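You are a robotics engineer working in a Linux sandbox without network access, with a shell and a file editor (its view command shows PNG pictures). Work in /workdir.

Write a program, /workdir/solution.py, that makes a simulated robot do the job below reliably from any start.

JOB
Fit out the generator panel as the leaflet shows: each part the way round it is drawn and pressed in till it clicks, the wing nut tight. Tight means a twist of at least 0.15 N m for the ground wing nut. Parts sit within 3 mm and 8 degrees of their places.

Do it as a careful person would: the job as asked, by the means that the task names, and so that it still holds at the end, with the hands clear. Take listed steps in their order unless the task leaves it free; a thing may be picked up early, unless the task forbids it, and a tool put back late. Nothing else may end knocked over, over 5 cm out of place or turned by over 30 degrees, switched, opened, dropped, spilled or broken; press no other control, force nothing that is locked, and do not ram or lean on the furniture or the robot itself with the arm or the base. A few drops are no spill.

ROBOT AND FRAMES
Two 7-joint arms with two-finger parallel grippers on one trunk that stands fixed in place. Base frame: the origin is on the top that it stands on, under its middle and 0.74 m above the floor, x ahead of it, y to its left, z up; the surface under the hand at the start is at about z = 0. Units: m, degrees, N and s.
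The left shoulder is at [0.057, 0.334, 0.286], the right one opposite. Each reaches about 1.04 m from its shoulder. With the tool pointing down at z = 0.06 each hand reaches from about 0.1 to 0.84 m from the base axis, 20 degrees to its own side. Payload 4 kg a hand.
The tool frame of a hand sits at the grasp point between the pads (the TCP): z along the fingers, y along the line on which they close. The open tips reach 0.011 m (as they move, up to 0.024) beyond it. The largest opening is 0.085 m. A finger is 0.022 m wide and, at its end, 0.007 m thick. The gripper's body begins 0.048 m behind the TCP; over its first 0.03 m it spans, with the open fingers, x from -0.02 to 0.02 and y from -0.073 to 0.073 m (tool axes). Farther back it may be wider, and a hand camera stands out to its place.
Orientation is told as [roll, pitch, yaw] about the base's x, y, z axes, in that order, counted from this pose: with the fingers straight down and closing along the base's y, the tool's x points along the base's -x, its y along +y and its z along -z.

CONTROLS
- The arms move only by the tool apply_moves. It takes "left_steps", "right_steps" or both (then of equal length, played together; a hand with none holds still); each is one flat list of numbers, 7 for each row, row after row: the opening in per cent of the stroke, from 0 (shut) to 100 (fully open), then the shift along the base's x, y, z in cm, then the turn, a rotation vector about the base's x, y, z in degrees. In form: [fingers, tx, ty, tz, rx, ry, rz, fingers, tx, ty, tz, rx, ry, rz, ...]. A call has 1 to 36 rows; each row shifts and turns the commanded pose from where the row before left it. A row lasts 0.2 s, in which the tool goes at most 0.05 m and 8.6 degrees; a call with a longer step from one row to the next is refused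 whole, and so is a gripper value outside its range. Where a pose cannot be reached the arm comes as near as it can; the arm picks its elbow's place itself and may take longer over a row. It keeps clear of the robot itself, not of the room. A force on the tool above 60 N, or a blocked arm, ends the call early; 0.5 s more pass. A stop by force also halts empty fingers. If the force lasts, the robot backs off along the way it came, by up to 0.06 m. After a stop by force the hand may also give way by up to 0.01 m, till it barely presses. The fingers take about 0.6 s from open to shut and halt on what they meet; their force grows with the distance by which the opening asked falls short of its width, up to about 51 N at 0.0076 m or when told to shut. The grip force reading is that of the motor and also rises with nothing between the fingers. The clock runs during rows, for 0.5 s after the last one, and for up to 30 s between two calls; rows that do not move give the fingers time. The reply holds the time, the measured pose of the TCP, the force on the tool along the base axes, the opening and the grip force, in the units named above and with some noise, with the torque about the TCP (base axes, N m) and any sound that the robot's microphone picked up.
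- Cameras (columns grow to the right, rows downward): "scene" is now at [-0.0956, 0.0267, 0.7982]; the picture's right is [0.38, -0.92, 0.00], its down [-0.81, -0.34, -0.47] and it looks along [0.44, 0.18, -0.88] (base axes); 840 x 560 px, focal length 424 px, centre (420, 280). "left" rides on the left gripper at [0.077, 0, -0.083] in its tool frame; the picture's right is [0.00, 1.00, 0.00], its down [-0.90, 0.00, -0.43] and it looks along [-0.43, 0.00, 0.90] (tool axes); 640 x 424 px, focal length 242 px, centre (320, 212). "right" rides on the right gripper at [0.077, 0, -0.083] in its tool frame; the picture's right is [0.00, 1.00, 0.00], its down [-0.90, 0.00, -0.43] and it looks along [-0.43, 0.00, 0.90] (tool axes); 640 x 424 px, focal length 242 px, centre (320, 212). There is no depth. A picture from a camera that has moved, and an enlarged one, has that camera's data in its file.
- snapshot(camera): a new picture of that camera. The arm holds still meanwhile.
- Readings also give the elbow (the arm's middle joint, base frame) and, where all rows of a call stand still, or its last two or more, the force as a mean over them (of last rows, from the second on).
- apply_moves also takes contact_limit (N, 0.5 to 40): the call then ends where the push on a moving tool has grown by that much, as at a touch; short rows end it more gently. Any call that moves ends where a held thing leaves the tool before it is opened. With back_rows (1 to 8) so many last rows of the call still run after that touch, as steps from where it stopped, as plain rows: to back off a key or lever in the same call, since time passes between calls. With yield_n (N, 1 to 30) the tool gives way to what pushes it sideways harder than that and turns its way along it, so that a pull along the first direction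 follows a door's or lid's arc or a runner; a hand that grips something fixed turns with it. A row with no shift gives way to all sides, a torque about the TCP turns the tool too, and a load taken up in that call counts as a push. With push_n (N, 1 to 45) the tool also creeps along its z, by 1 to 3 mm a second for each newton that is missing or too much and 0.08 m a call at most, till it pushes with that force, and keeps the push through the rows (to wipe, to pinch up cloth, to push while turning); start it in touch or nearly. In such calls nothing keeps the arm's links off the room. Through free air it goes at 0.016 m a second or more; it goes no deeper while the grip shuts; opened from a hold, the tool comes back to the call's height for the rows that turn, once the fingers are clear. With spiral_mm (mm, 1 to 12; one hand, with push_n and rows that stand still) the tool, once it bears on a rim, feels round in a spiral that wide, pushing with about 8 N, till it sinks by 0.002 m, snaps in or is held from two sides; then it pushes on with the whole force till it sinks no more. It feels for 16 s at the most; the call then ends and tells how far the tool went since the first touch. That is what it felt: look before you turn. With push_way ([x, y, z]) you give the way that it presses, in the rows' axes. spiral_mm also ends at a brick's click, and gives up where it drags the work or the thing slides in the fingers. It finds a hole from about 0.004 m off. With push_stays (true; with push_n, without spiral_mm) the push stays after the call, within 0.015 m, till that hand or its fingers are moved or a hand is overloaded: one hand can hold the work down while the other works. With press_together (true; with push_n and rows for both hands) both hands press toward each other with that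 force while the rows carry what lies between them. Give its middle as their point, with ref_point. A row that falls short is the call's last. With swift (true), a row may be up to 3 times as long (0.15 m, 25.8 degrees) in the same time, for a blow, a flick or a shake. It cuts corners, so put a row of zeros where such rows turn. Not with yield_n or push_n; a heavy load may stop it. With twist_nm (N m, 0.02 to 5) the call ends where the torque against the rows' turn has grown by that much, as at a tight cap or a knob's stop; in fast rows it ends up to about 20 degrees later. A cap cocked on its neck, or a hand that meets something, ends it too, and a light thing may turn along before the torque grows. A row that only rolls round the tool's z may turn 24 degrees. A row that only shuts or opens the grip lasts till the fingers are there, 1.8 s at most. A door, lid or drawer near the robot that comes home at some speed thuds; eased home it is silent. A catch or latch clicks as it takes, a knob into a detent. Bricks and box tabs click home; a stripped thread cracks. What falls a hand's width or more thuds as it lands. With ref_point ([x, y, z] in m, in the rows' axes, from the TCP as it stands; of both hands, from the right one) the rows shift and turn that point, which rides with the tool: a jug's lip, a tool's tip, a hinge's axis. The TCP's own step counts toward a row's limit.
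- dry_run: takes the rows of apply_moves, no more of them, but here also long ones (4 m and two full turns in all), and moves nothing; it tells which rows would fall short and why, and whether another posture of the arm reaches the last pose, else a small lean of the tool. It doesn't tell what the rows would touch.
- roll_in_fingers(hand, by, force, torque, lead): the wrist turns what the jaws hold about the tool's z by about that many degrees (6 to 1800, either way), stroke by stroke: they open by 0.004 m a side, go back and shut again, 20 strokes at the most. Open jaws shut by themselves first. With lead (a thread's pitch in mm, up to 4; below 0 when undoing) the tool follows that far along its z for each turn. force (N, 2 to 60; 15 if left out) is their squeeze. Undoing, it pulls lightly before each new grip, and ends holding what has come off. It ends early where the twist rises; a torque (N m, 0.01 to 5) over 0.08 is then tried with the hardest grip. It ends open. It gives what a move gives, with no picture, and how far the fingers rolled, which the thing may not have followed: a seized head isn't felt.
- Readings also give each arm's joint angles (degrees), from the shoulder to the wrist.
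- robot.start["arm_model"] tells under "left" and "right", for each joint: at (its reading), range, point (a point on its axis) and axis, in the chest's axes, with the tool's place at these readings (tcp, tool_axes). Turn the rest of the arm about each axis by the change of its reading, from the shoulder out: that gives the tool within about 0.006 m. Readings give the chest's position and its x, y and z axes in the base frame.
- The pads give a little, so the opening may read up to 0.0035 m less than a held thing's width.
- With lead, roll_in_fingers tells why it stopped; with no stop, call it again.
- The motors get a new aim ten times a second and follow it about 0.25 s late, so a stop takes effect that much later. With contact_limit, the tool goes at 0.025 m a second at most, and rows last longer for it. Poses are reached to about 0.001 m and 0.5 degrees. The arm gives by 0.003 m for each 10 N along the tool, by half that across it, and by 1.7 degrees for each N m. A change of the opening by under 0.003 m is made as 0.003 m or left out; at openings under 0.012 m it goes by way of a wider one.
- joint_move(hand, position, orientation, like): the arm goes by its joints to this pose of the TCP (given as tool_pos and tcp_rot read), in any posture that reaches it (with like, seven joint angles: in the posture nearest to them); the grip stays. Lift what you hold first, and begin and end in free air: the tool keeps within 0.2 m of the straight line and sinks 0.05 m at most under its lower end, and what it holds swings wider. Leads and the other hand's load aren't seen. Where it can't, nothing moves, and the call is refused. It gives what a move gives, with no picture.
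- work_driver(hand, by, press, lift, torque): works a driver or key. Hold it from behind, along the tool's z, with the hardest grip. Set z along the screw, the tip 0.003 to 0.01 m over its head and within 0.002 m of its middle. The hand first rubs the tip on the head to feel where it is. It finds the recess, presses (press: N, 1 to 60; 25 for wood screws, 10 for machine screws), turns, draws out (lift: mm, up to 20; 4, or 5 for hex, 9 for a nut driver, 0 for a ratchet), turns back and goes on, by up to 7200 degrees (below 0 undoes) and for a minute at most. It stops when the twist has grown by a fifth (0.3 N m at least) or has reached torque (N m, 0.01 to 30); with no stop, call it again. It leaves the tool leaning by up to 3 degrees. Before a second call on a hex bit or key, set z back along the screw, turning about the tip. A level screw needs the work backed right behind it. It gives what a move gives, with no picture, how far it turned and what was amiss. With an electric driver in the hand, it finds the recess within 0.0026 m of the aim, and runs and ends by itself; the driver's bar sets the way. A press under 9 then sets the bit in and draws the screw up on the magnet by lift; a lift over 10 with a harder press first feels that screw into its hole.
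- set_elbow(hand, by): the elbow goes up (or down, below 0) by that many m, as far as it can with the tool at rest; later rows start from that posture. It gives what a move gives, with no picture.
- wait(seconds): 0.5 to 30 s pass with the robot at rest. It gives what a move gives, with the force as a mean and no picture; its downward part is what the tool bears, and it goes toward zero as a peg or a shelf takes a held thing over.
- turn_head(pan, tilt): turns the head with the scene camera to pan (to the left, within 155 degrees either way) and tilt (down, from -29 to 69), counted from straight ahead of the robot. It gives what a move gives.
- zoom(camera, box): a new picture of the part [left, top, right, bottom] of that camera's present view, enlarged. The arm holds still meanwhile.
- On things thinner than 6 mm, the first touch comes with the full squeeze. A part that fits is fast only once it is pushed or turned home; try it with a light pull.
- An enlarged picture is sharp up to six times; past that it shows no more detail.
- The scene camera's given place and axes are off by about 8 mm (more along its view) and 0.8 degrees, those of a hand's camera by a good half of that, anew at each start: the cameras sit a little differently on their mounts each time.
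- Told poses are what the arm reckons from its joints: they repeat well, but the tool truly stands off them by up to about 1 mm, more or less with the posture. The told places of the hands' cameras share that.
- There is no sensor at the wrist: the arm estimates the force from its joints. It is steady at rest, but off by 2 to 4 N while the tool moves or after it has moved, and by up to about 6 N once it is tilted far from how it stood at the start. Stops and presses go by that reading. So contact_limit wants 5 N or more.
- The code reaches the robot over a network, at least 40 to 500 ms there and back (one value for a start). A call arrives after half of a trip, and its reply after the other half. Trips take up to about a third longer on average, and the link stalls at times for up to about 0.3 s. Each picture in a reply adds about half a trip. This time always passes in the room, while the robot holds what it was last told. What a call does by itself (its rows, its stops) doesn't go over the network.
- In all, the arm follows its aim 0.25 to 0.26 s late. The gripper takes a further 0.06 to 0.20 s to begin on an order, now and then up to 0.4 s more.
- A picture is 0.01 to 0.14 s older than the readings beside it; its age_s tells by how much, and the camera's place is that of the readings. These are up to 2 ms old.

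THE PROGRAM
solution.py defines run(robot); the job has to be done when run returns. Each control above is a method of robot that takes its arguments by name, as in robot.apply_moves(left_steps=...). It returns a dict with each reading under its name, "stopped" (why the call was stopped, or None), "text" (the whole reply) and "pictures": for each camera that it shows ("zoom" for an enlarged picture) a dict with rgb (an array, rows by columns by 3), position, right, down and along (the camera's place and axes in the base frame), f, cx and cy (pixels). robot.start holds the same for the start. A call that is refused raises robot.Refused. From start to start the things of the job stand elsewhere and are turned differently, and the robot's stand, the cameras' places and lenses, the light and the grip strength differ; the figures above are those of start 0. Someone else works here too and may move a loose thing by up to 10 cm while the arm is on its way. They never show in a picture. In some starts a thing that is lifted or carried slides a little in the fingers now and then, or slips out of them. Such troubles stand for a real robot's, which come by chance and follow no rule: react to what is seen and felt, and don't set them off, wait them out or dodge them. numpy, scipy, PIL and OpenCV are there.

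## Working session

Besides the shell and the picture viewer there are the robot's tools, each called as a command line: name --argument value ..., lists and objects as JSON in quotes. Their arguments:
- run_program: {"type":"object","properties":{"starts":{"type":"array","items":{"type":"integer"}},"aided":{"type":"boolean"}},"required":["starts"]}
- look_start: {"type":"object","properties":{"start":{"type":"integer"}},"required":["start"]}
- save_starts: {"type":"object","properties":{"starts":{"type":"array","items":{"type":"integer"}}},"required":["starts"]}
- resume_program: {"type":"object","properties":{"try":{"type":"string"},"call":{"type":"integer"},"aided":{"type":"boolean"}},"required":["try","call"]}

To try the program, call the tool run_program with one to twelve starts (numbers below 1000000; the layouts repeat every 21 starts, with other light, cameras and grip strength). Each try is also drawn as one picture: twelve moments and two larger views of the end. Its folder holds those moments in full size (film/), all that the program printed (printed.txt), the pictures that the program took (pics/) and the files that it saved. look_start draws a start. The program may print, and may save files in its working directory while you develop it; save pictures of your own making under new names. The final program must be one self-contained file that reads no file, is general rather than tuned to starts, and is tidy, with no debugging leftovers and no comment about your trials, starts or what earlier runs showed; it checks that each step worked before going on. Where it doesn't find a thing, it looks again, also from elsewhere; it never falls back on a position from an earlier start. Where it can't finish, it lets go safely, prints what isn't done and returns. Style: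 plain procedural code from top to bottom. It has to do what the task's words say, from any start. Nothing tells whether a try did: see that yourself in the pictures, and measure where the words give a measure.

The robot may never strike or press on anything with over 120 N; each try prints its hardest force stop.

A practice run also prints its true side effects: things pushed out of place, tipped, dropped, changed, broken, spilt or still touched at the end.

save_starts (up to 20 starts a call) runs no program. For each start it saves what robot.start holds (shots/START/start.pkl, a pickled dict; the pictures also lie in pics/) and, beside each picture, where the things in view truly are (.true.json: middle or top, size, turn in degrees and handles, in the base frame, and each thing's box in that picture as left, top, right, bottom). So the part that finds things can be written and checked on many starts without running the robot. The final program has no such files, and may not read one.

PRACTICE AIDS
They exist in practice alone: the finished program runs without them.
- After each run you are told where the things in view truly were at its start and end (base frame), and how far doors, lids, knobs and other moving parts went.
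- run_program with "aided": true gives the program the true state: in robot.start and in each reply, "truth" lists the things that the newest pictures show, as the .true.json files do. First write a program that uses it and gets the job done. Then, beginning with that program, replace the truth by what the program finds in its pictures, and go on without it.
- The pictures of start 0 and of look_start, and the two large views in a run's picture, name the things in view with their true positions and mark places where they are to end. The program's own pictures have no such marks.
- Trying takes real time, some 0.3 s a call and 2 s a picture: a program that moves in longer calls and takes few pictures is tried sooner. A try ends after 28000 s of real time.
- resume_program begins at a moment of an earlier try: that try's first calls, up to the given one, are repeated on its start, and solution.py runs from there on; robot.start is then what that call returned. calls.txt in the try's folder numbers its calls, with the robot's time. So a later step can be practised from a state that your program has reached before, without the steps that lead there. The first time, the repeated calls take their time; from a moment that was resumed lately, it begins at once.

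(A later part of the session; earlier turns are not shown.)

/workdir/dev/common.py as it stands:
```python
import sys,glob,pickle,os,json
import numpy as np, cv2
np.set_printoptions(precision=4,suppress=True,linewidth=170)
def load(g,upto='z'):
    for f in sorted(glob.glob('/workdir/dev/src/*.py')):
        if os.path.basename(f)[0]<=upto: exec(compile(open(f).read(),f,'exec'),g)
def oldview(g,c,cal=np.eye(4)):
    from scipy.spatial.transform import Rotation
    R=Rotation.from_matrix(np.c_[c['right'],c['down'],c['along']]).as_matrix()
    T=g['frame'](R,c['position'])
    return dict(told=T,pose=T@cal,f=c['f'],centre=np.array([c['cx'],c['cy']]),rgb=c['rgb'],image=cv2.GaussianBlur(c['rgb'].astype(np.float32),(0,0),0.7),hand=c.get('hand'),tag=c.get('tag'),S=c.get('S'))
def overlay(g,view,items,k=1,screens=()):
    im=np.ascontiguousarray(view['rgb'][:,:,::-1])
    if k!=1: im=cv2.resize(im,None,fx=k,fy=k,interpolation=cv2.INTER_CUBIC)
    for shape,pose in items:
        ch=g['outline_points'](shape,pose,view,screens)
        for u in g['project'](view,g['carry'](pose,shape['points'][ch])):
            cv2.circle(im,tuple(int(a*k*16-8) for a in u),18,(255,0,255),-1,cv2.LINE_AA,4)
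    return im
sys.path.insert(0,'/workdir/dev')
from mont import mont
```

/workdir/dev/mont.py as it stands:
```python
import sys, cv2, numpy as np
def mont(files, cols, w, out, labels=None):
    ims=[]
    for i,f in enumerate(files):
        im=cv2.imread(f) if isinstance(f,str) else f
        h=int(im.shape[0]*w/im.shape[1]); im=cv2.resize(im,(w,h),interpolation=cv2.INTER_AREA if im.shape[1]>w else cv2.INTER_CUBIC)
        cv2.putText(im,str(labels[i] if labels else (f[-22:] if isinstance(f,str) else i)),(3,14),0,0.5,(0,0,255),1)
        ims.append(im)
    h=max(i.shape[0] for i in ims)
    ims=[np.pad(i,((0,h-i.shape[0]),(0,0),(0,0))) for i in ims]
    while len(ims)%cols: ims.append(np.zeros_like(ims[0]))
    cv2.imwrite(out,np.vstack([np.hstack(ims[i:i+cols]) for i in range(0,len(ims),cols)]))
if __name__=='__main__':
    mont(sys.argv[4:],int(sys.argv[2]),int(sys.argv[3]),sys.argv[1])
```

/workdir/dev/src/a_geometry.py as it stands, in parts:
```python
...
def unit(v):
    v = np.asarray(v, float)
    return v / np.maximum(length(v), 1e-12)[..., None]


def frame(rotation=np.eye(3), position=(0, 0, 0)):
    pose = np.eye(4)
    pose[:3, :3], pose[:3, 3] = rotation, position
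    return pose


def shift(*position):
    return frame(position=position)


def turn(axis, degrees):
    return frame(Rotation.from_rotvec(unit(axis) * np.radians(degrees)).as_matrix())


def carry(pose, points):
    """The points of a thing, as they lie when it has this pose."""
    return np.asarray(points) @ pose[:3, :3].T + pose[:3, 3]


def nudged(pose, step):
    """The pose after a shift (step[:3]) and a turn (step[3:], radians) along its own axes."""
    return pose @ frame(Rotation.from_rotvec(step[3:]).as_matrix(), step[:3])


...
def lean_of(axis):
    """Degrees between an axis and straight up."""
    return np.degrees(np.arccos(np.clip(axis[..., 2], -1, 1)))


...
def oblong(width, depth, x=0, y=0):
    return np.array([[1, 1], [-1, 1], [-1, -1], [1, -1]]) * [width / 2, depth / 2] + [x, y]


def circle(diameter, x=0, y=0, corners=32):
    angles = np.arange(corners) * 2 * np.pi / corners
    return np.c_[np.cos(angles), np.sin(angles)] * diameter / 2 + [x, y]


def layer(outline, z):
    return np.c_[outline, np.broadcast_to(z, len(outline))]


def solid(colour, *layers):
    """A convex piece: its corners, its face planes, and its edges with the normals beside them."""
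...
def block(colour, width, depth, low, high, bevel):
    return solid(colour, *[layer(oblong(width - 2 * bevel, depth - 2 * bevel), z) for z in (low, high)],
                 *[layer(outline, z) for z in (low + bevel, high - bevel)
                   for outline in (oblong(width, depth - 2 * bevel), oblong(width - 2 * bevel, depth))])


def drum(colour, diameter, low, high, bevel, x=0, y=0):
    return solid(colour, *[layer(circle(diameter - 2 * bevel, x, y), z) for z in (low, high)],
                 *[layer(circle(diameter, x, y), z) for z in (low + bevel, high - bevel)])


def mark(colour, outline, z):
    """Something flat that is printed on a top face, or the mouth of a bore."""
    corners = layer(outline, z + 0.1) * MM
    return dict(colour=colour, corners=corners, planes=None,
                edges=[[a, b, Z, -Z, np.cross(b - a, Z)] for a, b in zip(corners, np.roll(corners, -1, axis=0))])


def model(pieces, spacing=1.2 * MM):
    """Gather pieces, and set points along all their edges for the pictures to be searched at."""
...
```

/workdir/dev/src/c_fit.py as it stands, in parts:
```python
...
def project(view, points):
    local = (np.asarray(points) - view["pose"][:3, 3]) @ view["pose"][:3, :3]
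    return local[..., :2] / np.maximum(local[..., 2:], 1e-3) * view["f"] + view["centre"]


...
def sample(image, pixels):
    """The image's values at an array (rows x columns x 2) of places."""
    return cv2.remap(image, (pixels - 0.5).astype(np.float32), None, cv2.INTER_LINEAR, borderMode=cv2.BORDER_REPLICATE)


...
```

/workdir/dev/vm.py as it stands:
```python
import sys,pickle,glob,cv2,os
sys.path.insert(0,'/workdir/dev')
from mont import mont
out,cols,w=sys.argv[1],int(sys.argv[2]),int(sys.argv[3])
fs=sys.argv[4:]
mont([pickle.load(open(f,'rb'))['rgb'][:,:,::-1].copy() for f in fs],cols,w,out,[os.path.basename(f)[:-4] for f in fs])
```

View /workdir/tmp/a.png

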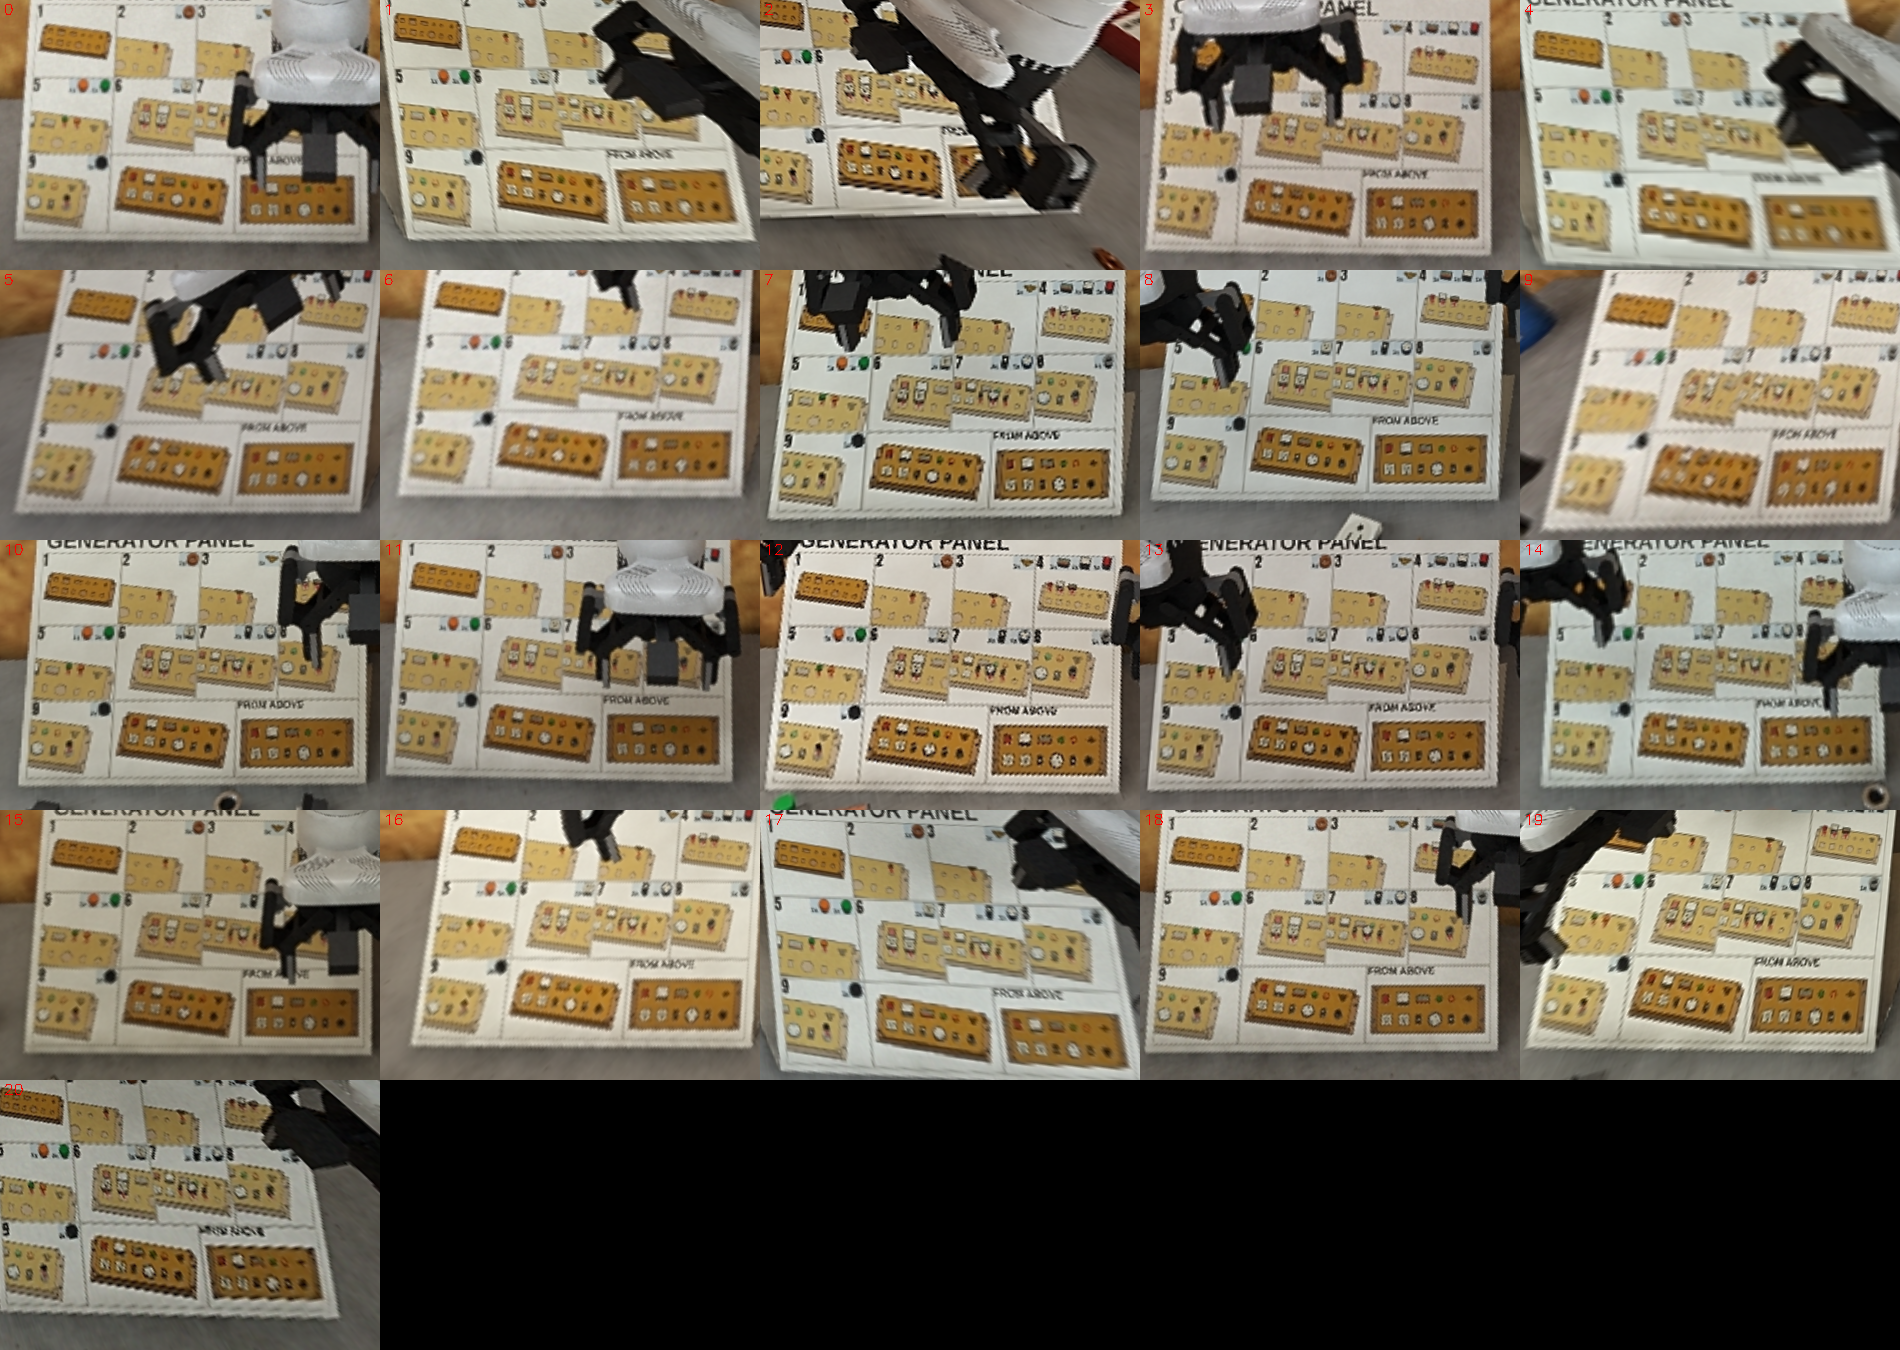

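```bash
cd /workdir; cat > dev/src/b_models.py <<'EOF'

# ---------------------------------------------------------------- the things of the job
# A part's origin is the middle of the face that it sits on once it is fitted, and its axes are then
# the panel's: x to the reader's right, y away from the reader, z up.

def shank(size, depth):
    """The dark body that goes through the plate, with its lead-in."""
    if len(size) == 1:
        outline, end = circle(size[0]), circle(size[0] - 3.5)
    else:
        outline, end = oblong(*size), oblong(*(np.array(size) - 4.4 * np.eye(2)[np.argmax(size)]))
    return solid("dark", layer(outline, 0), layer(outline, 2.2 - depth), layer(end, -depth))


def curved_slot(bearing):
    angles = np.radians(bearing + np.linspace(-24.2, 24.2, 5))
    ways = np.c_[np.cos(angles), np.sin(angles)]
    return np.vstack([13.8 * ways, 10.85 * ways[::-1]])


def wing(side):
    profile = [(5.5, 2), (14, 5.7), (17, 13), (15, 17), (9, 17), (5.5, 9.3)]
    return solid("warm", *[np.array([[side * x, y, z] for x, z in profile]) for y in (-1.7, 1.7)])


def resting_poses(corners, alike):
    """The ways in which a part can lie still on a level top, upright first, each at height zero."""
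    hull = ConvexHull(corners)
    centre = (corners.min(0) + corners.max(0)) / 2
    bearings = range(0, 360 // alike, 90) if alike else [0]
    poses = []
    for down in [-Z, *[turn(Z, bearing)[:3, 0] for bearing in bearings], Z]:
        facing = hull.equations[:, :3] @ down
        met = -(hull.equations[:, :3] @ centre + hull.equations[:, 3]) / np.maximum(facing, 1e-6)
        rotation = Rotation.align_vectors([-Z], [hull.equations[met.argmin(), :3]])[0].as_matrix()
        poses.append(frame(rotation, -Z * (corners @ rotation[2]).min()))
    return poses


def kind(pieces, body, alike, knob=(0, 0)):
    """A kind of part.  Its first piece is the flange, by which it is held.

    body is the size of what goes through the plate, alike how often it looks the same in a full turn
    (0: always), knob the size of a control on it that the fingers must not press."""
    shape = model(pieces)
    flange = pieces[0]["corners"]
    return dict(shape, body=body, alike=alike, knob=np.array(knob) * MM, rests=resting_poses(shape["corners"], alike),
                width=np.ptp(flange, axis=0)[:2], height=flange[:, 2].max(), depth=-shape["corners"][:, 2].min())


def pilot_light(colour):
    return kind([drum(colour, 22, 0, 13, 1), shank([16], 12)], [16], 0)


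KINDS = {
    "ground collar": kind([drum("warm", 17.5, 0, 9, 0.6), mark("any", circle(8.6), 9)], [], 0),
    "ground wing nut": kind([drum("warm", 17, 0, 9, 1), wing(1), wing(-1), mark("any", circle(6.7), 9)], [], 2),
    "hour meter": kind([block("any", 50, 28, 0, 11.2, 1.3), shank([44, 22], 20),
                        mark("pale", oblong(41.7, 12, 0, 3.35), 11.3), mark("warm", oblong(41.7, 4.6, 0, -7.5), 11.3)],
                       [44, 22], 1),
    "volt meter": kind([block("dark", 48, 48, 0, 11.2, 1.25), shank([42, 42], 23.5),
                        mark("pale", oblong(40.2, 29.6, 0, 5.25), 11.2)], [42, 42], 1),
    "engine switch": kind([block("dark", 28, 34, 0, 9, 1.25), shank([22, 28], 17.7),
                           solid("warm", layer(oblong(18.2, 24.1), 9), layer(oblong(18.2, 24.1), [17, 17, 11, 11]))],
                          [22, 28], 1, knob=(18.2, 24.1)),
    "green pilot light": pilot_light("green"),
    "orange pilot light": pilot_light("warm"),
    "square outlet": kind([block("pale", 40, 40, 0, 11.2, 1.25), shank([34, 34], 21.7),
                           mark("dark", oblong(2.7, 10.4, -6.4, 4.3), 11.2), mark("dark", oblong(2.7, 8.5, 6.4, 4.3), 11.2),
                           mark("dark", circle(7.6, 0, -7.85), 11.2)], [34, 34], 1),
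    "reset breaker": kind([block("dark", 22, 34, 0, 10.2, 1.2), shank([16, 28], 17.7), drum("pale", 11, 9, 17, 1.2)],
                          [16, 28], 2, knob=(11, 11)),
    "round outlet": kind([drum("blue", 50, 0, 12.3, 1.2), shank([44], 24.3), mark("pale", circle(40.8), 12.3),
                          *[mark("dark", curved_slot(bearing), 12.3) for bearing in (90, 210, 330)]], [44], 3),
    "accessory port": kind([drum("any", 31, 0, 11, 0.5), shank([25], 22), mark("any", circle(21.4), 10.9)], [25], 0),
    "dust cap": kind([drum("dark", 27, 0, 11, 1.1), shank([18], 7)], [], 0),
}

# The leaflet's steps in their order: the part, and its seat from the middle of the plate's top (mm).
STEPS = [
    ("ground collar", (153.8, 36, 3)),
    ("ground wing nut", (153.8, 36, 12)),
    ("hour meter", (-20, 36, 0)),
    ("volt meter", (-95, 36, 0)),
    ("engine switch", (-160, 36, 0)),
    ("green pilot light", (42, 36, 0)),
    ("orange pilot light", (89, 36, 0)),
    ("square outlet", (-155, -36, 0)),
    ("square outlet", (-90, -36, 0)),
    ("reset breaker", (-35, -36, 0)),
    ("reset breaker", (89, -36, 0)),
    ("round outlet", (27, -36, 0)),
    ("accessory port", (148, -36, 0)),
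    ("dust cap", (148, -36, 11)),
]
PLATE_HEIGHT, STUD_HEIGHT, THREAD_PITCH = 42 * MM, 23 * MM, 1.25 * MM


def rim(outline, side):
    """An edge of the plate's top: round a hole (side 1) or round the plate (side -1)."""
    corners = layer(outline, 0) * MM
    edges = [(a, b, unit(np.cross(b - a, Z))) for a, b in zip(corners, np.roll(corners, -1, axis=0))]
    return dict(colour="any", corners=corners, planes=None, edges=[[a, b, Z, -side * out, out] for a, b, out in edges])


def hole(name, seat):
    size = np.array(KINDS[name]["body"]) + 0.8
    return circle(size[0], *seat[:2]) if len(size) == 1 else oblong(*size, *seat[:2])


HOLES = {step: hole(*step) for step in STEPS if KINDS[step[0]]["body"]}
PLATE = model([rim(oblong(380, 160), -1), *[rim(outline, 1) for outline in HOLES.values()]], 2.5 * MM)
EOF
python3 - <<'EOF'
import sys;sys.path.insert(0,'/workdir/dev')
from common import *
load(globals(),'c')
for n,k in KINDS.items(): print(n,len(k['points']),[(round(float(lean_of(r[:3,2]))),r[2,:3].round(2)) for r in k['rests']])
a=pickle.load(open('shots/0/start.pkl','rb'));b=pickle.load(open('shots/7/start.pkl','rb'))
print(a['arm_model']['left']);print(b['arm_model']['left']);print(a['arm_model']['right'])
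for s in range(0,40,3):
    a=pickle.load(open(f'shots/{s}/start.pkl','rb'));print(s,a['chest position'],a['left_tool_pos'],a['right_tool_pos'],a['left_tcp_rot'],a['head pan, tilt'],a['pictures']['scene']['f'],a['pictures']['left']['f'])
EOF
```

```text
ground collar 416 [(0, array([0., 0., 1.])), (90, array([-1. , -0.1,  0. ])), (180, array([-0.,  0., -1.]))]
ground wing nut 540 [(0, array([0., 0., 1.])), (68, array([-0.92,  0.  ,  0.38])), (127, array([-0. , -0.8, -0.6])), (180, array([-0.,  0., -1.]))]
hour meter 1032 [(0, array([0., 0., 1.])), (81, array([-0.99,  0.  ,  0.16])), (82, array([-0.  , -0.99,  0.14])), (81, array([0.99, 0.  , 0.16])), (82, array([0.  , 0.99, 0.14])), (180, array([-0.,  0., -1.]))]
volt meter 1204 [(0, array([0., 0., 1.])), (82, array([-0.99,  0.  ,  0.13])), (83, array([-0.  , -0.99,  0.12])), (82, array([0.99, 0.  , 0.13])), (83, array([0.  , 0.99, 0.12])), (180, array([-0.,  0., -1.]))]
engine switch 842 [(0, array([0., 0., 1.])), (81, array([-0.99,  0.  ,  0.16])), (80, array([-0.  , -0.98,  0.18])), (81, array([0.99, 0.  , 0.16])), (80, array([0.  , 0.98, 0.18])), (166, array([ 0.  ,  0.24, -0.97]))]
green pilot light 896 [(0, array([0., 0., 1.])), (75, array([-0.96,  0.09,  0.27])), (180, array([-0.,  0., -1.]))]
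orange pilot light 896 [(0, array([0., 0., 1.])), (75, array([-0.96,  0.09,  0.27])), (180, array([-0.,  0., -1.]))]
square outlet 990 [(0, array([0., 0., 1.])), (82, array([-0.99,  0.  ,  0.14])), (83, array([-0.  , -0.99,  0.13])), (82, array([0.99, 0.  , 0.14])), (83, array([0.  , 0.99, 0.13])), (180, array([-0.,  0., -1.]))]
reset breaker 946 [(0, array([0., 0., 1.])), (81, array([-0.99,  0.  ,  0.16])), (80, array([-0.  , -0.98,  0.18])), (180, array([-0.,  0., -1.]))]
round outlet 1840 [(0, array([0., 0., 1.])), (83, array([-0.99, -0.1 ,  0.13])), (83, array([ 0.1 , -0.99,  0.13])), (180, array([-0.,  0., -1.]))]
accessory port 1344 [(0, array([0., 0., 1.])), (82, array([-0.98, -0.1 ,  0.15])), (180, array([-0.,  0., -1.]))]
dust cap 832 [(0, array([0., 0., 1.])), (90, array([-1. , -0.1,  0. ])), (180, array([-0.,  0., -1.]))]
{'at': [-39.18, 27.42, 45.48, 80.2, -19.49, 80.43, -95.36], 'range': [[-175.0, 175.0], [-126.0, 126.0], [-175.0, 175.0], [2.0, 145.0], [-175.0, 175.0], [-117.0, 117.0], [-175.0, 175.0]], 'point': [[0.06, 0.33, -0.1283], [0.0566, 0.3342, 0.0], [0.1277, 0.4003, 0.1868], [0.2087, 0.4606, 0.3714], [0.2339, 0.6643, 0.3345], [0.2439, 0.7683, 0.3168], [0.2441, 0.7681, 0.1493]], 'axis': [[0.0, 0.0, -1.0], [-0.6318, 0.7751, 0.0], [0.357, 0.291, 0.8876], [-0.9336, 0.1437, 0.3284], [0.0923, 0.9816, -0.1671], [-0.9956, 0.0935, -0.0007], [0.0006, -0.001, -1.0]], 'slides': [False, False, False, False, False, False, False], 'tcp': [0.2442, 0.768, 0.0073], 'tool_axes': [[-1.0, 0.0001, -0.0006], [0.0001, 1.0, -0.001], [0.0006, -0.001, -1.0]]}
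{'at': [-36.91, 25.02, -65.04, 86.81, 22.79, 82.46, 151.03], 'range': [[-175.0, 175.0], [-126.0, 126.0], [-175.0, 175.0], [2.0, 145.0], [-175.0, 175.0], [-117.0, 117.0], [-175.0, 175.0]], 'point': [[0.06, 0.33, -0.1283], [0.0568, 0.3343, 0.0], [0.1241, 0.3928, 0.1907], [0.1926, 0.441, 0.3838], [0.3709, 0.3355, 0.3596], [0.4627, 0.2845, 0.3461], [0.4632, 0.2842, 0.1786]], 'axis': [[0.0, 0.0, -1.0], [-0.6006, 0.7996, 0.0], [0.3381, 0.254, 0.9062], [0.4035, 0.8308, -0.3834], [0.8677, -0.4804, -0.1277], [0.4844, 0.8748, 0.0008], [0.0035, -0.001, -1.0]], 'slides': [False, False, False, False, False, False, False], 'tcp': [0.4637, 0.284, 0.0366], 'tool_axes': [[-1.0, 0.0001, -0.0035], [0.0001, 1.0, -0.001], [0.0035, -0.001, -1.0]]}
{'at': [48.44, 23.78, 0.19, 79.45, -0.09, 76.73, 131.73], 'range': [[-175.0, 175.0], [-126.0, 126.0], [-175.0, 175.0], [2.0, 145.0], [-175.0, 175.0], [-117.0, 117.0], [-175.0, 175.0]], 'point': [[0.06, -0.33, -0.1283], [0.064, -0.3336, 0.0], [0.1251, -0.2743, 0.1925], [0.1766, -0.2066, 0.3851], [0.3069, -0.051, 0.3373], [0.3755, 0.0261, 0.3131], [0.3754, 0.0263, 0.1456]], 'axis': [[0.0, 0.0, 1.0], [-0.7483, 0.6634, 0.0], [-0.2675, -0.3018, -0.9151], [-0.7463, 0.6656, -0.0013], [-0.6482, -0.7263, 0.2289], [-0.746, 0.6659, 0.0002], [-0.0002, -0.0006, 1.0]], 'slides': [False, False, False, False, False, False, False], 'tcp': [0.3754, 0.0264, 0.0036], 'tool_axes': [[-1.0, 0.0004, -0.0002], [0.0004, 1.0, 0.0006], [0.0002, 0.0006, -1.0]]}
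0 [-0.0001, -0.0, 0.2858] [0.2444, 0.7679, 0.2931] [0.3753, 0.0263, 0.2893] [-0.1, 0.0, 0.0] [22.5, 61.6] 423.7 241.8
3 [-0.0, 0.0001, 0.2856] [0.3633, 0.0996, 0.3716] [0.4785, -0.2576, 0.3232] [0.1, -0.1, 0.1] [25.4, 56.1] 349.1 241.8
6 [-0.0002, -0.0001, 0.2858] [0.4131, 0.2008, 0.3404] [0.4486, -0.0979, 0.3046] [0.0, 0.2, -0.2] [14.0, 67.0] 322.4 241.8
9 [0.0, -0.0, 0.2857] [0.4949, 0.3984, 0.3158] [0.4529, -0.0783, 0.2802] [-0.1, 0.0, -0.1] [-11.2, 62.5] 389.9 241.8
12 [-0.0, -0.0001, 0.2858] [0.4607, 0.4044, 0.3489] [0.3748, -0.0347, 0.3327] [0.0, -0.1, -0.1] [28.6, 66.0] 351.8 241.8
15 [-0.0001, 0.0001, 0.2859] [0.3776, 0.4651, 0.3192] [0.3731, 0.0477, 0.2632] [-0.1, -0.2, 0.1] [50.8, 68.7] 316.2 241.8
18 [-0.0, 0.0, 0.2859] [0.2071, 0.7814, 0.2817] [0.4508, 0.0902, 0.2994] [0.0, 0.0, -0.1] [42.0, 62.1] 431.8 241.8
21 [0.0002, 0.0, 0.2859] [0.1953, 0.6532, 0.3195] [0.3762, 0.0014, 0.3324] [0.0, 0.0, 0.0] [25.4, 60.8] 326.6 241.8
24 [0.0, 0.0, 0.2858] [0.434, 0.1507, 0.353] [0.3701, -0.2725, 0.3699] [0.0, 0.1, -0.1] [26.6, 65.3] 407.4 241.8
27 [-0.0001, -0.0, 0.2858] [0.469, 0.2752, 0.3431] [0.4251, -0.1754, 0.351] [0.0, -0.1, 0.1] [1.3, 67.7] 329.3 241.8
30 [0.0002, -0.0001, 0.2859] [0.4552, 0.2971, 0.3577] [0.3752, -0.0292, 0.2728] [0.0, -0.1, -0.1] [-3.5, 63.3] 366.1 241.8
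33 [0.0, -0.0, 0.2859] [0.4641, 0.5005, 0.2935] [0.3756, 0.0117, 0.3721] [0.0, 0.0, 0.0] [33.3, 52.7] 331.6 241.8
36 [-0.0, -0.0001, 0.2859] [0.4188, 0.6106, 0.3284] [0.3731, 0.0492, 0.275] [0.1, 0.0, 0.0] [25.6, 62.2] 362.7 241.8
39 [0.0003, -0.0001, 0.2858] [0.4215, 0.4641, 0.3583] [0.3699, 0.0691, 0.3728] [0.0, 0.0, 0.0] [29.4, 63.7] 343.0 241.8
```

```bash
cd /workdir; cat > dev/src/d_room.py <<'EOF'


# ---------------------------------------------------------------- finding the panel, the wall and the leaflet

def view_of(picture, correction):
    axes = Rotation.from_matrix(np.c_[picture["right"], picture["down"], picture["along"]]).as_matrix()
    told = frame(axes, picture["position"])
    return dict(told=told, pose=nudged(told, correction), f=picture["f"], centre=np.array([picture["cx"], picture["cy"]]),
                image=cv2.GaussianBlur(np.asarray(picture["rgb"], np.float32), (0, 0), 0.7))


def in_picture(view, points, border=0):
    pixels = project(view, points)
    return ((pixels > border) & (pixels < np.array(view["image"].shape[1::-1]) - border)).all(-1)


def level_grid(middle, reach, step, height):
    x, y = np.meshgrid(*[np.arange(-reach, reach, step) + at for at in middle[:2]])
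    return np.stack([x, y, np.full_like(x, height)], -1)


def yellowness(colours):
    return np.clip((colours[..., 1] - colours[..., 2]) / (colours.sum(-1) + 20) * 4, 0, 1)


def find_panel(view):
    """The pose of the middle of the plate's top, and the share of its outline that the view bears out."""
    step = 5 * MM
    grid = level_grid([0.2, 0], 1.0, step, PLATE_HEIGHT)
    yellow = yellowness(sample(view["image"], project(view, grid))) * in_picture(view, grid)
    matches = []
    for yaw in range(0, 180, 4):
        local = np.abs(carry(turn(Z, -yaw), level_grid([0, 0], 52 * step, step, 0)))[..., :2] / MM
        plate, beside = (local < [190, 80]).all(-1), (local < [250, 125]).all(-1) & (local > [215, 90]).any(-1)
        match = cv2.filter2D(yellow.astype(np.float32), -1, np.float32(plate / plate.sum() - beside / beside.sum()))
        matches.append((match.max(), yaw, grid.reshape(-1, 3)[match.argmax()]))
    _, yaw, middle = max(matches, key=lambda match: match[0])
    fits = [fit(PLATE, shift(*middle) @ turn(Z, yaw + half) @ shift(along * MM, 0, 0), view, [10, 8, 6, 1, 1, 2])
            for half in (0, 180) for along in (-30, 0, 30)]
    pose, met = max(fits, key=lambda found: found[1])
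    return levelled(pose, PLATE_HEIGHT), met


def levelled(pose, height):
    return shift(*pose[:2, 3], height) @ turn(Z, np.degrees(np.arctan2(pose[1, 0], pose[0, 0])))


def find_wall(view, panel):
    """A pose on the line where the grey table meets the wooden wall, with y pointing into the wall."""
    grid = level_grid(panel[:3, 3], 1.0, 5 * MM, 0)
    seen = in_picture(view, grid)
    wooden, points = (yellowness(sample(view["image"], project(view, grid))) > 0.35)[seen], grid[seen]
    matches = []
    for yaw in range(-30, 31):
        facing = levelled(panel, 0) @ turn(Z, yaw)
        behind = (points - facing[:3, 3]) @ facing[:3, 1]
        wood, total = (np.histogram(behind, 100, (0, 1), weights=weights)[0] for weights in (wooden * 1.0, None))
        share = wood / (total + 50)
        matches += [(share[k:k + 4].sum() - share[k - 4:k].sum(), facing @ shift(0, k / 100, 0)) for k in range(15, 96)]
    strength, wall = max(matches, key=lambda match: match[0])
    return wall if strength > 0.5 else None
EOF
cat > dev/t_room.py <<'EOF'
from common import *
import time
load(globals(),'d')
ims=[];out={}
for s in range(int(sys.argv[1]),int(sys.argv[2])):
    st=pickle.load(open(f'shots/{s}/start.pkl','rb'));tr=json.load(open(f'shots/{s}/pics/000_scene.true.json'))['things']
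    t=[t for t in tr if 'leaflet' in t['name']][0]
    L=shift(t['centre'][0],t['centre'][1],0)@turn(Z,t['yaw'])
    v=view_of(st['pictures']['scene'],np.zeros(6));t0=time.time()
    P,met=find_panel(v);W=find_wall(v,P);out[s]=(P,W,L)
    yaw=lambda T:round(np.degrees(np.arctan2(T[1,0],T[0,0])),1)
    print(s,'met %.2f'%met,P[:2,3].round(3),yaw(P),'wall in panel',(inverse(P)@W)[1,3].round(2),yaw(inverse(P)@W),'leaf in wall',(inverse(W)@L)[:2,3].round(3),yaw(inverse(W)@L),'%.1fs'%(time.time()-t0))
    g=carry(W,level_grid([0,-.4],.95,.004,0)[::-1][90:-100]);im=(sample(st['pictures']['scene']['rgb'],project(v,g))*in_picture(v,g)[...,None])[:,:,::-1].copy()
    def px(p): q=carry(inverse(W),p);return (int((q[0]+.95)/.004),int((.55-q[1])/.004)-90)
    for t in tr: cv2.circle(im,px(t['centre']),7,(255,0,255),1)
    for p in ([.06,.33,0],[.06,-.33,0],[-.06,0,0]): cv2.circle(im,px(p),11,(0,255,0),2)
    cv2.polylines(im,[np.array([px(p) for p in carry(P,layer(oblong(.38,.16),0))])],1,(255,0,0),1)
    ims.append(im)
mont(ims,4,475,'tmp/a.png',list(out))
old=pickle.load(open('tmp/rooms.pkl','rb')) if os.path.exists('tmp/rooms.pkl') else {}
pickle.dump({**old,**out},open('tmp/rooms.pkl','wb'))
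EOF
python3 dev/t_room.py 0 21
```

```text
0 met 0.87 [0.289 0.247] -89.6 wall in panel 0.48 -1.0 leaf in wall [ 0.068 -0.136] 2.6 0.8s
1 met 0.82 [ 0.502 -0.002] -0.3 wall in panel 0.55 -0.0 leaf in wall [ 0.033 -0.247] 0.3 0.7s
2 met 0.81 [0.48  0.016] 1.1 wall in panel 0.48 9.0 leaf in wall [ 0.127 -0.23 ] -10.1 0.7s
3 met 0.87 [0.293 0.165] -90.6 wall in panel 0.45 -1.0 leaf in wall [ 0.081 -0.134] -3.4 0.7s
4 met 0.86 [ 0.488 -0.02 ] -0.3 wall in panel 0.58 -3.0 leaf in wall [ 0.027 -0.24 ] 0.3 0.8s
5 met 0.89 [0.355 0.216] -135.4 wall in panel 0.46 0.0 leaf in wall [-0.056 -0.17 ] -7.6 0.8s
6 met 0.90 [0.292 0.14 ] -135.2 wall in panel 0.48 -1.0 leaf in wall [-0.113 -0.163] 5.2 0.8s
7 met 0.87 [0.289 0.2  ] -89.2 wall in panel 0.47 -1.0 leaf in wall [-0.096 -0.137] -2.8 0.8s
8 met 0.87 [0.304 0.205] -89.7 wall in panel 0.76 -6.0 leaf in wall [-0.072 -0.462] -1.3 0.7s
9 met 0.82 [0.38  0.007] -179.6 wall in panel 0.48 -2.0 leaf in wall [-0.122 -0.189] 0.6 0.7s
10 met 0.89 [0.293 0.246] -89.4 wall in panel 0.8 -1.0 leaf in wall [-0.026 -0.452] -0.6 0.7s
11 met 0.83 [0.249 0.214] -90.5 wall in panel 0.47 -1.0 leaf in wall [ 0.107 -0.148] 2.5 0.7s
12 met 0.87 [0.282 0.205] -90.2 wall in panel 0.77 -4.0 leaf in wall [-0.056 -0.432] 4.2 0.7s
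13 met 0.86 [0.291 0.207] -89.5 wall in panel 0.41 5.0 leaf in wall [-0.007 -0.064] -9.5 0.7s
14 met 0.85 [0.298 0.197] -89.2 wall in panel 0.46 0.0 leaf in wall [ 0.034 -0.157] -1.8 0.7s
15 met 0.91 [0.294 0.291] -90.3 wall in panel 0.47 -1.0 leaf in wall [ 0.069 -0.172] -1.7 0.7s
16 met 0.92 [0.351 0.205] -135.9 wall in panel 0.46 0.0 leaf in wall [ 0.022 -0.167] -2.1 0.7s
17 met 0.86 [ 0.478 -0.022] -1.2 wall in panel 0.59 4.0 leaf in wall [ 0.018 -0.224] -1.8 0.7s
18 met 0.91 [0.287 0.305] -89.4 wall in panel 0.81 6.0 leaf in wall [ 0.007 -0.477] 0.4 0.7s
19 met 0.79 [0.399 0.005] 180.0 wall in panel 0.5 -5.0 leaf in wall [-0.019 -0.225] 5.0 0.7s
20 met 0.87 [0.472 0.003] -0.1 wall in panel 0.51 5.0 leaf in wall [-0.032 -0.209] -3.9 0.7s
```

View /workdir/tmp/a.png

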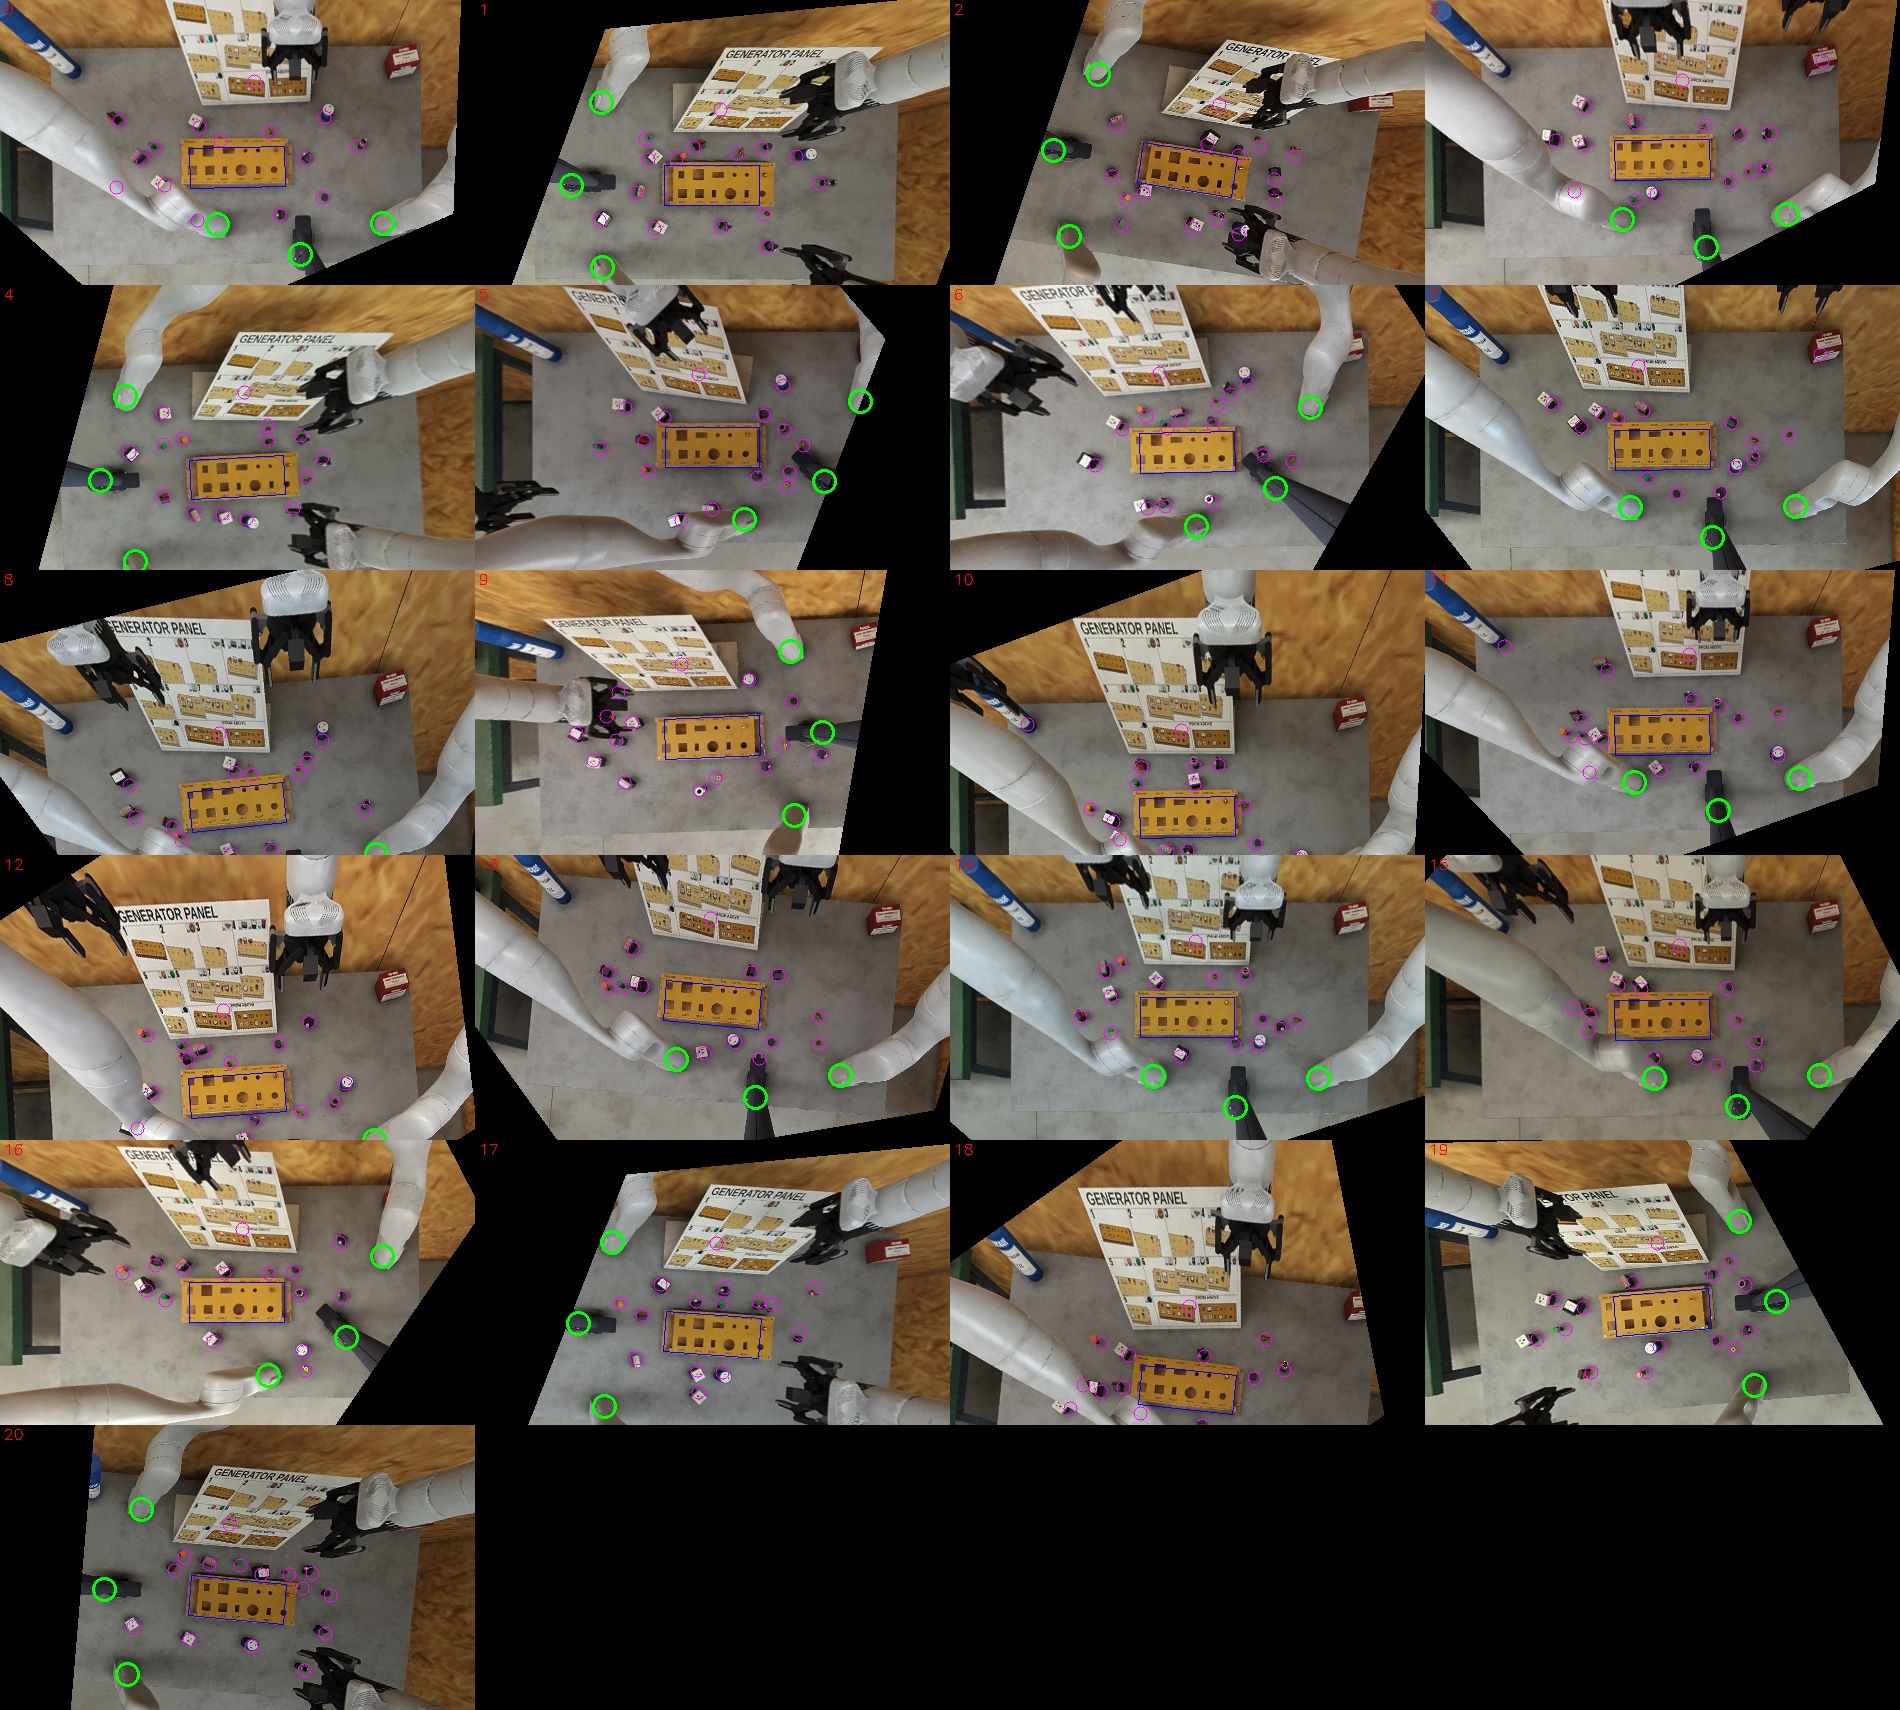

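```bash
cd /workdir; cat > dev/t_leaf.py <<'EOF'
from common import *
load(globals(),'d')
R=pickle.load(open('tmp/rooms.pkl','rb'));ims=[]
for s in (1,4,8,10,12,17,18,20,9):
    v=view_of(pickle.load(open(f'shots/{s}/start.pkl','rb'))['pictures']['scene'],np.zeros(6));L=R[s][2];res=[]
    for H in (285,292,300,308,316):
        M=model([mark('pale',oblong(420,H,0,H/2),0)],6*MM)
        T,met=fit(M,L@shift(0,-.0965,0)@turn(X,np.degrees(np.arcsin(265/H))),v,[10,10,10,4,1,1])
        res.append((met,H,T,M))
    met,H,T,M=max(res,key=lambda r:r[0]);Q=inverse(L)@T
    print(s,[round(r[0],2) for r in res],H,(Q[:3,3]*1000).round(),'lean',90-lean_of(Q[:3,2]),(carry(Q,[0,H*MM,0])*1000).round())
    ims.append(overlay(globals(),v,[(M,T)])[:330,150:700])
mont(ims,3,550,'tmp/a.png')
EOF
python3 dev/t_leaf.py;python3 dev/vm.py tmp/b.png 2 800 runs/008_start0/v028*.pkl runs/008_start0/v029*.pkl runs/007_start0/v00[12]*.pkl
```

```text
1 [np.float64(0.64), np.float64(0.88), np.float64(0.89), np.float64(0.86), np.float64(0.68)] 300 [ 13. -94.   6.] lean 29.33050095949661 [ 12.  53. 268.]Traceback (most recent call last):
  File "/workdir/dev/t_leaf.py", line 12, in <module>
    ims.append(overlay(globals(),v,[(M,T)])[:330,150:700])
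               ~~~~~~~^^^^^^^^^^^^^^^^^^^^^
  File "/workdir/dev/common.py", line 13, in overlay
    im=np.ascontiguousarray(view['rgb'][:,:,::-1])
                            ~~~~^^^^^^^
KeyError: 'rgb'
```

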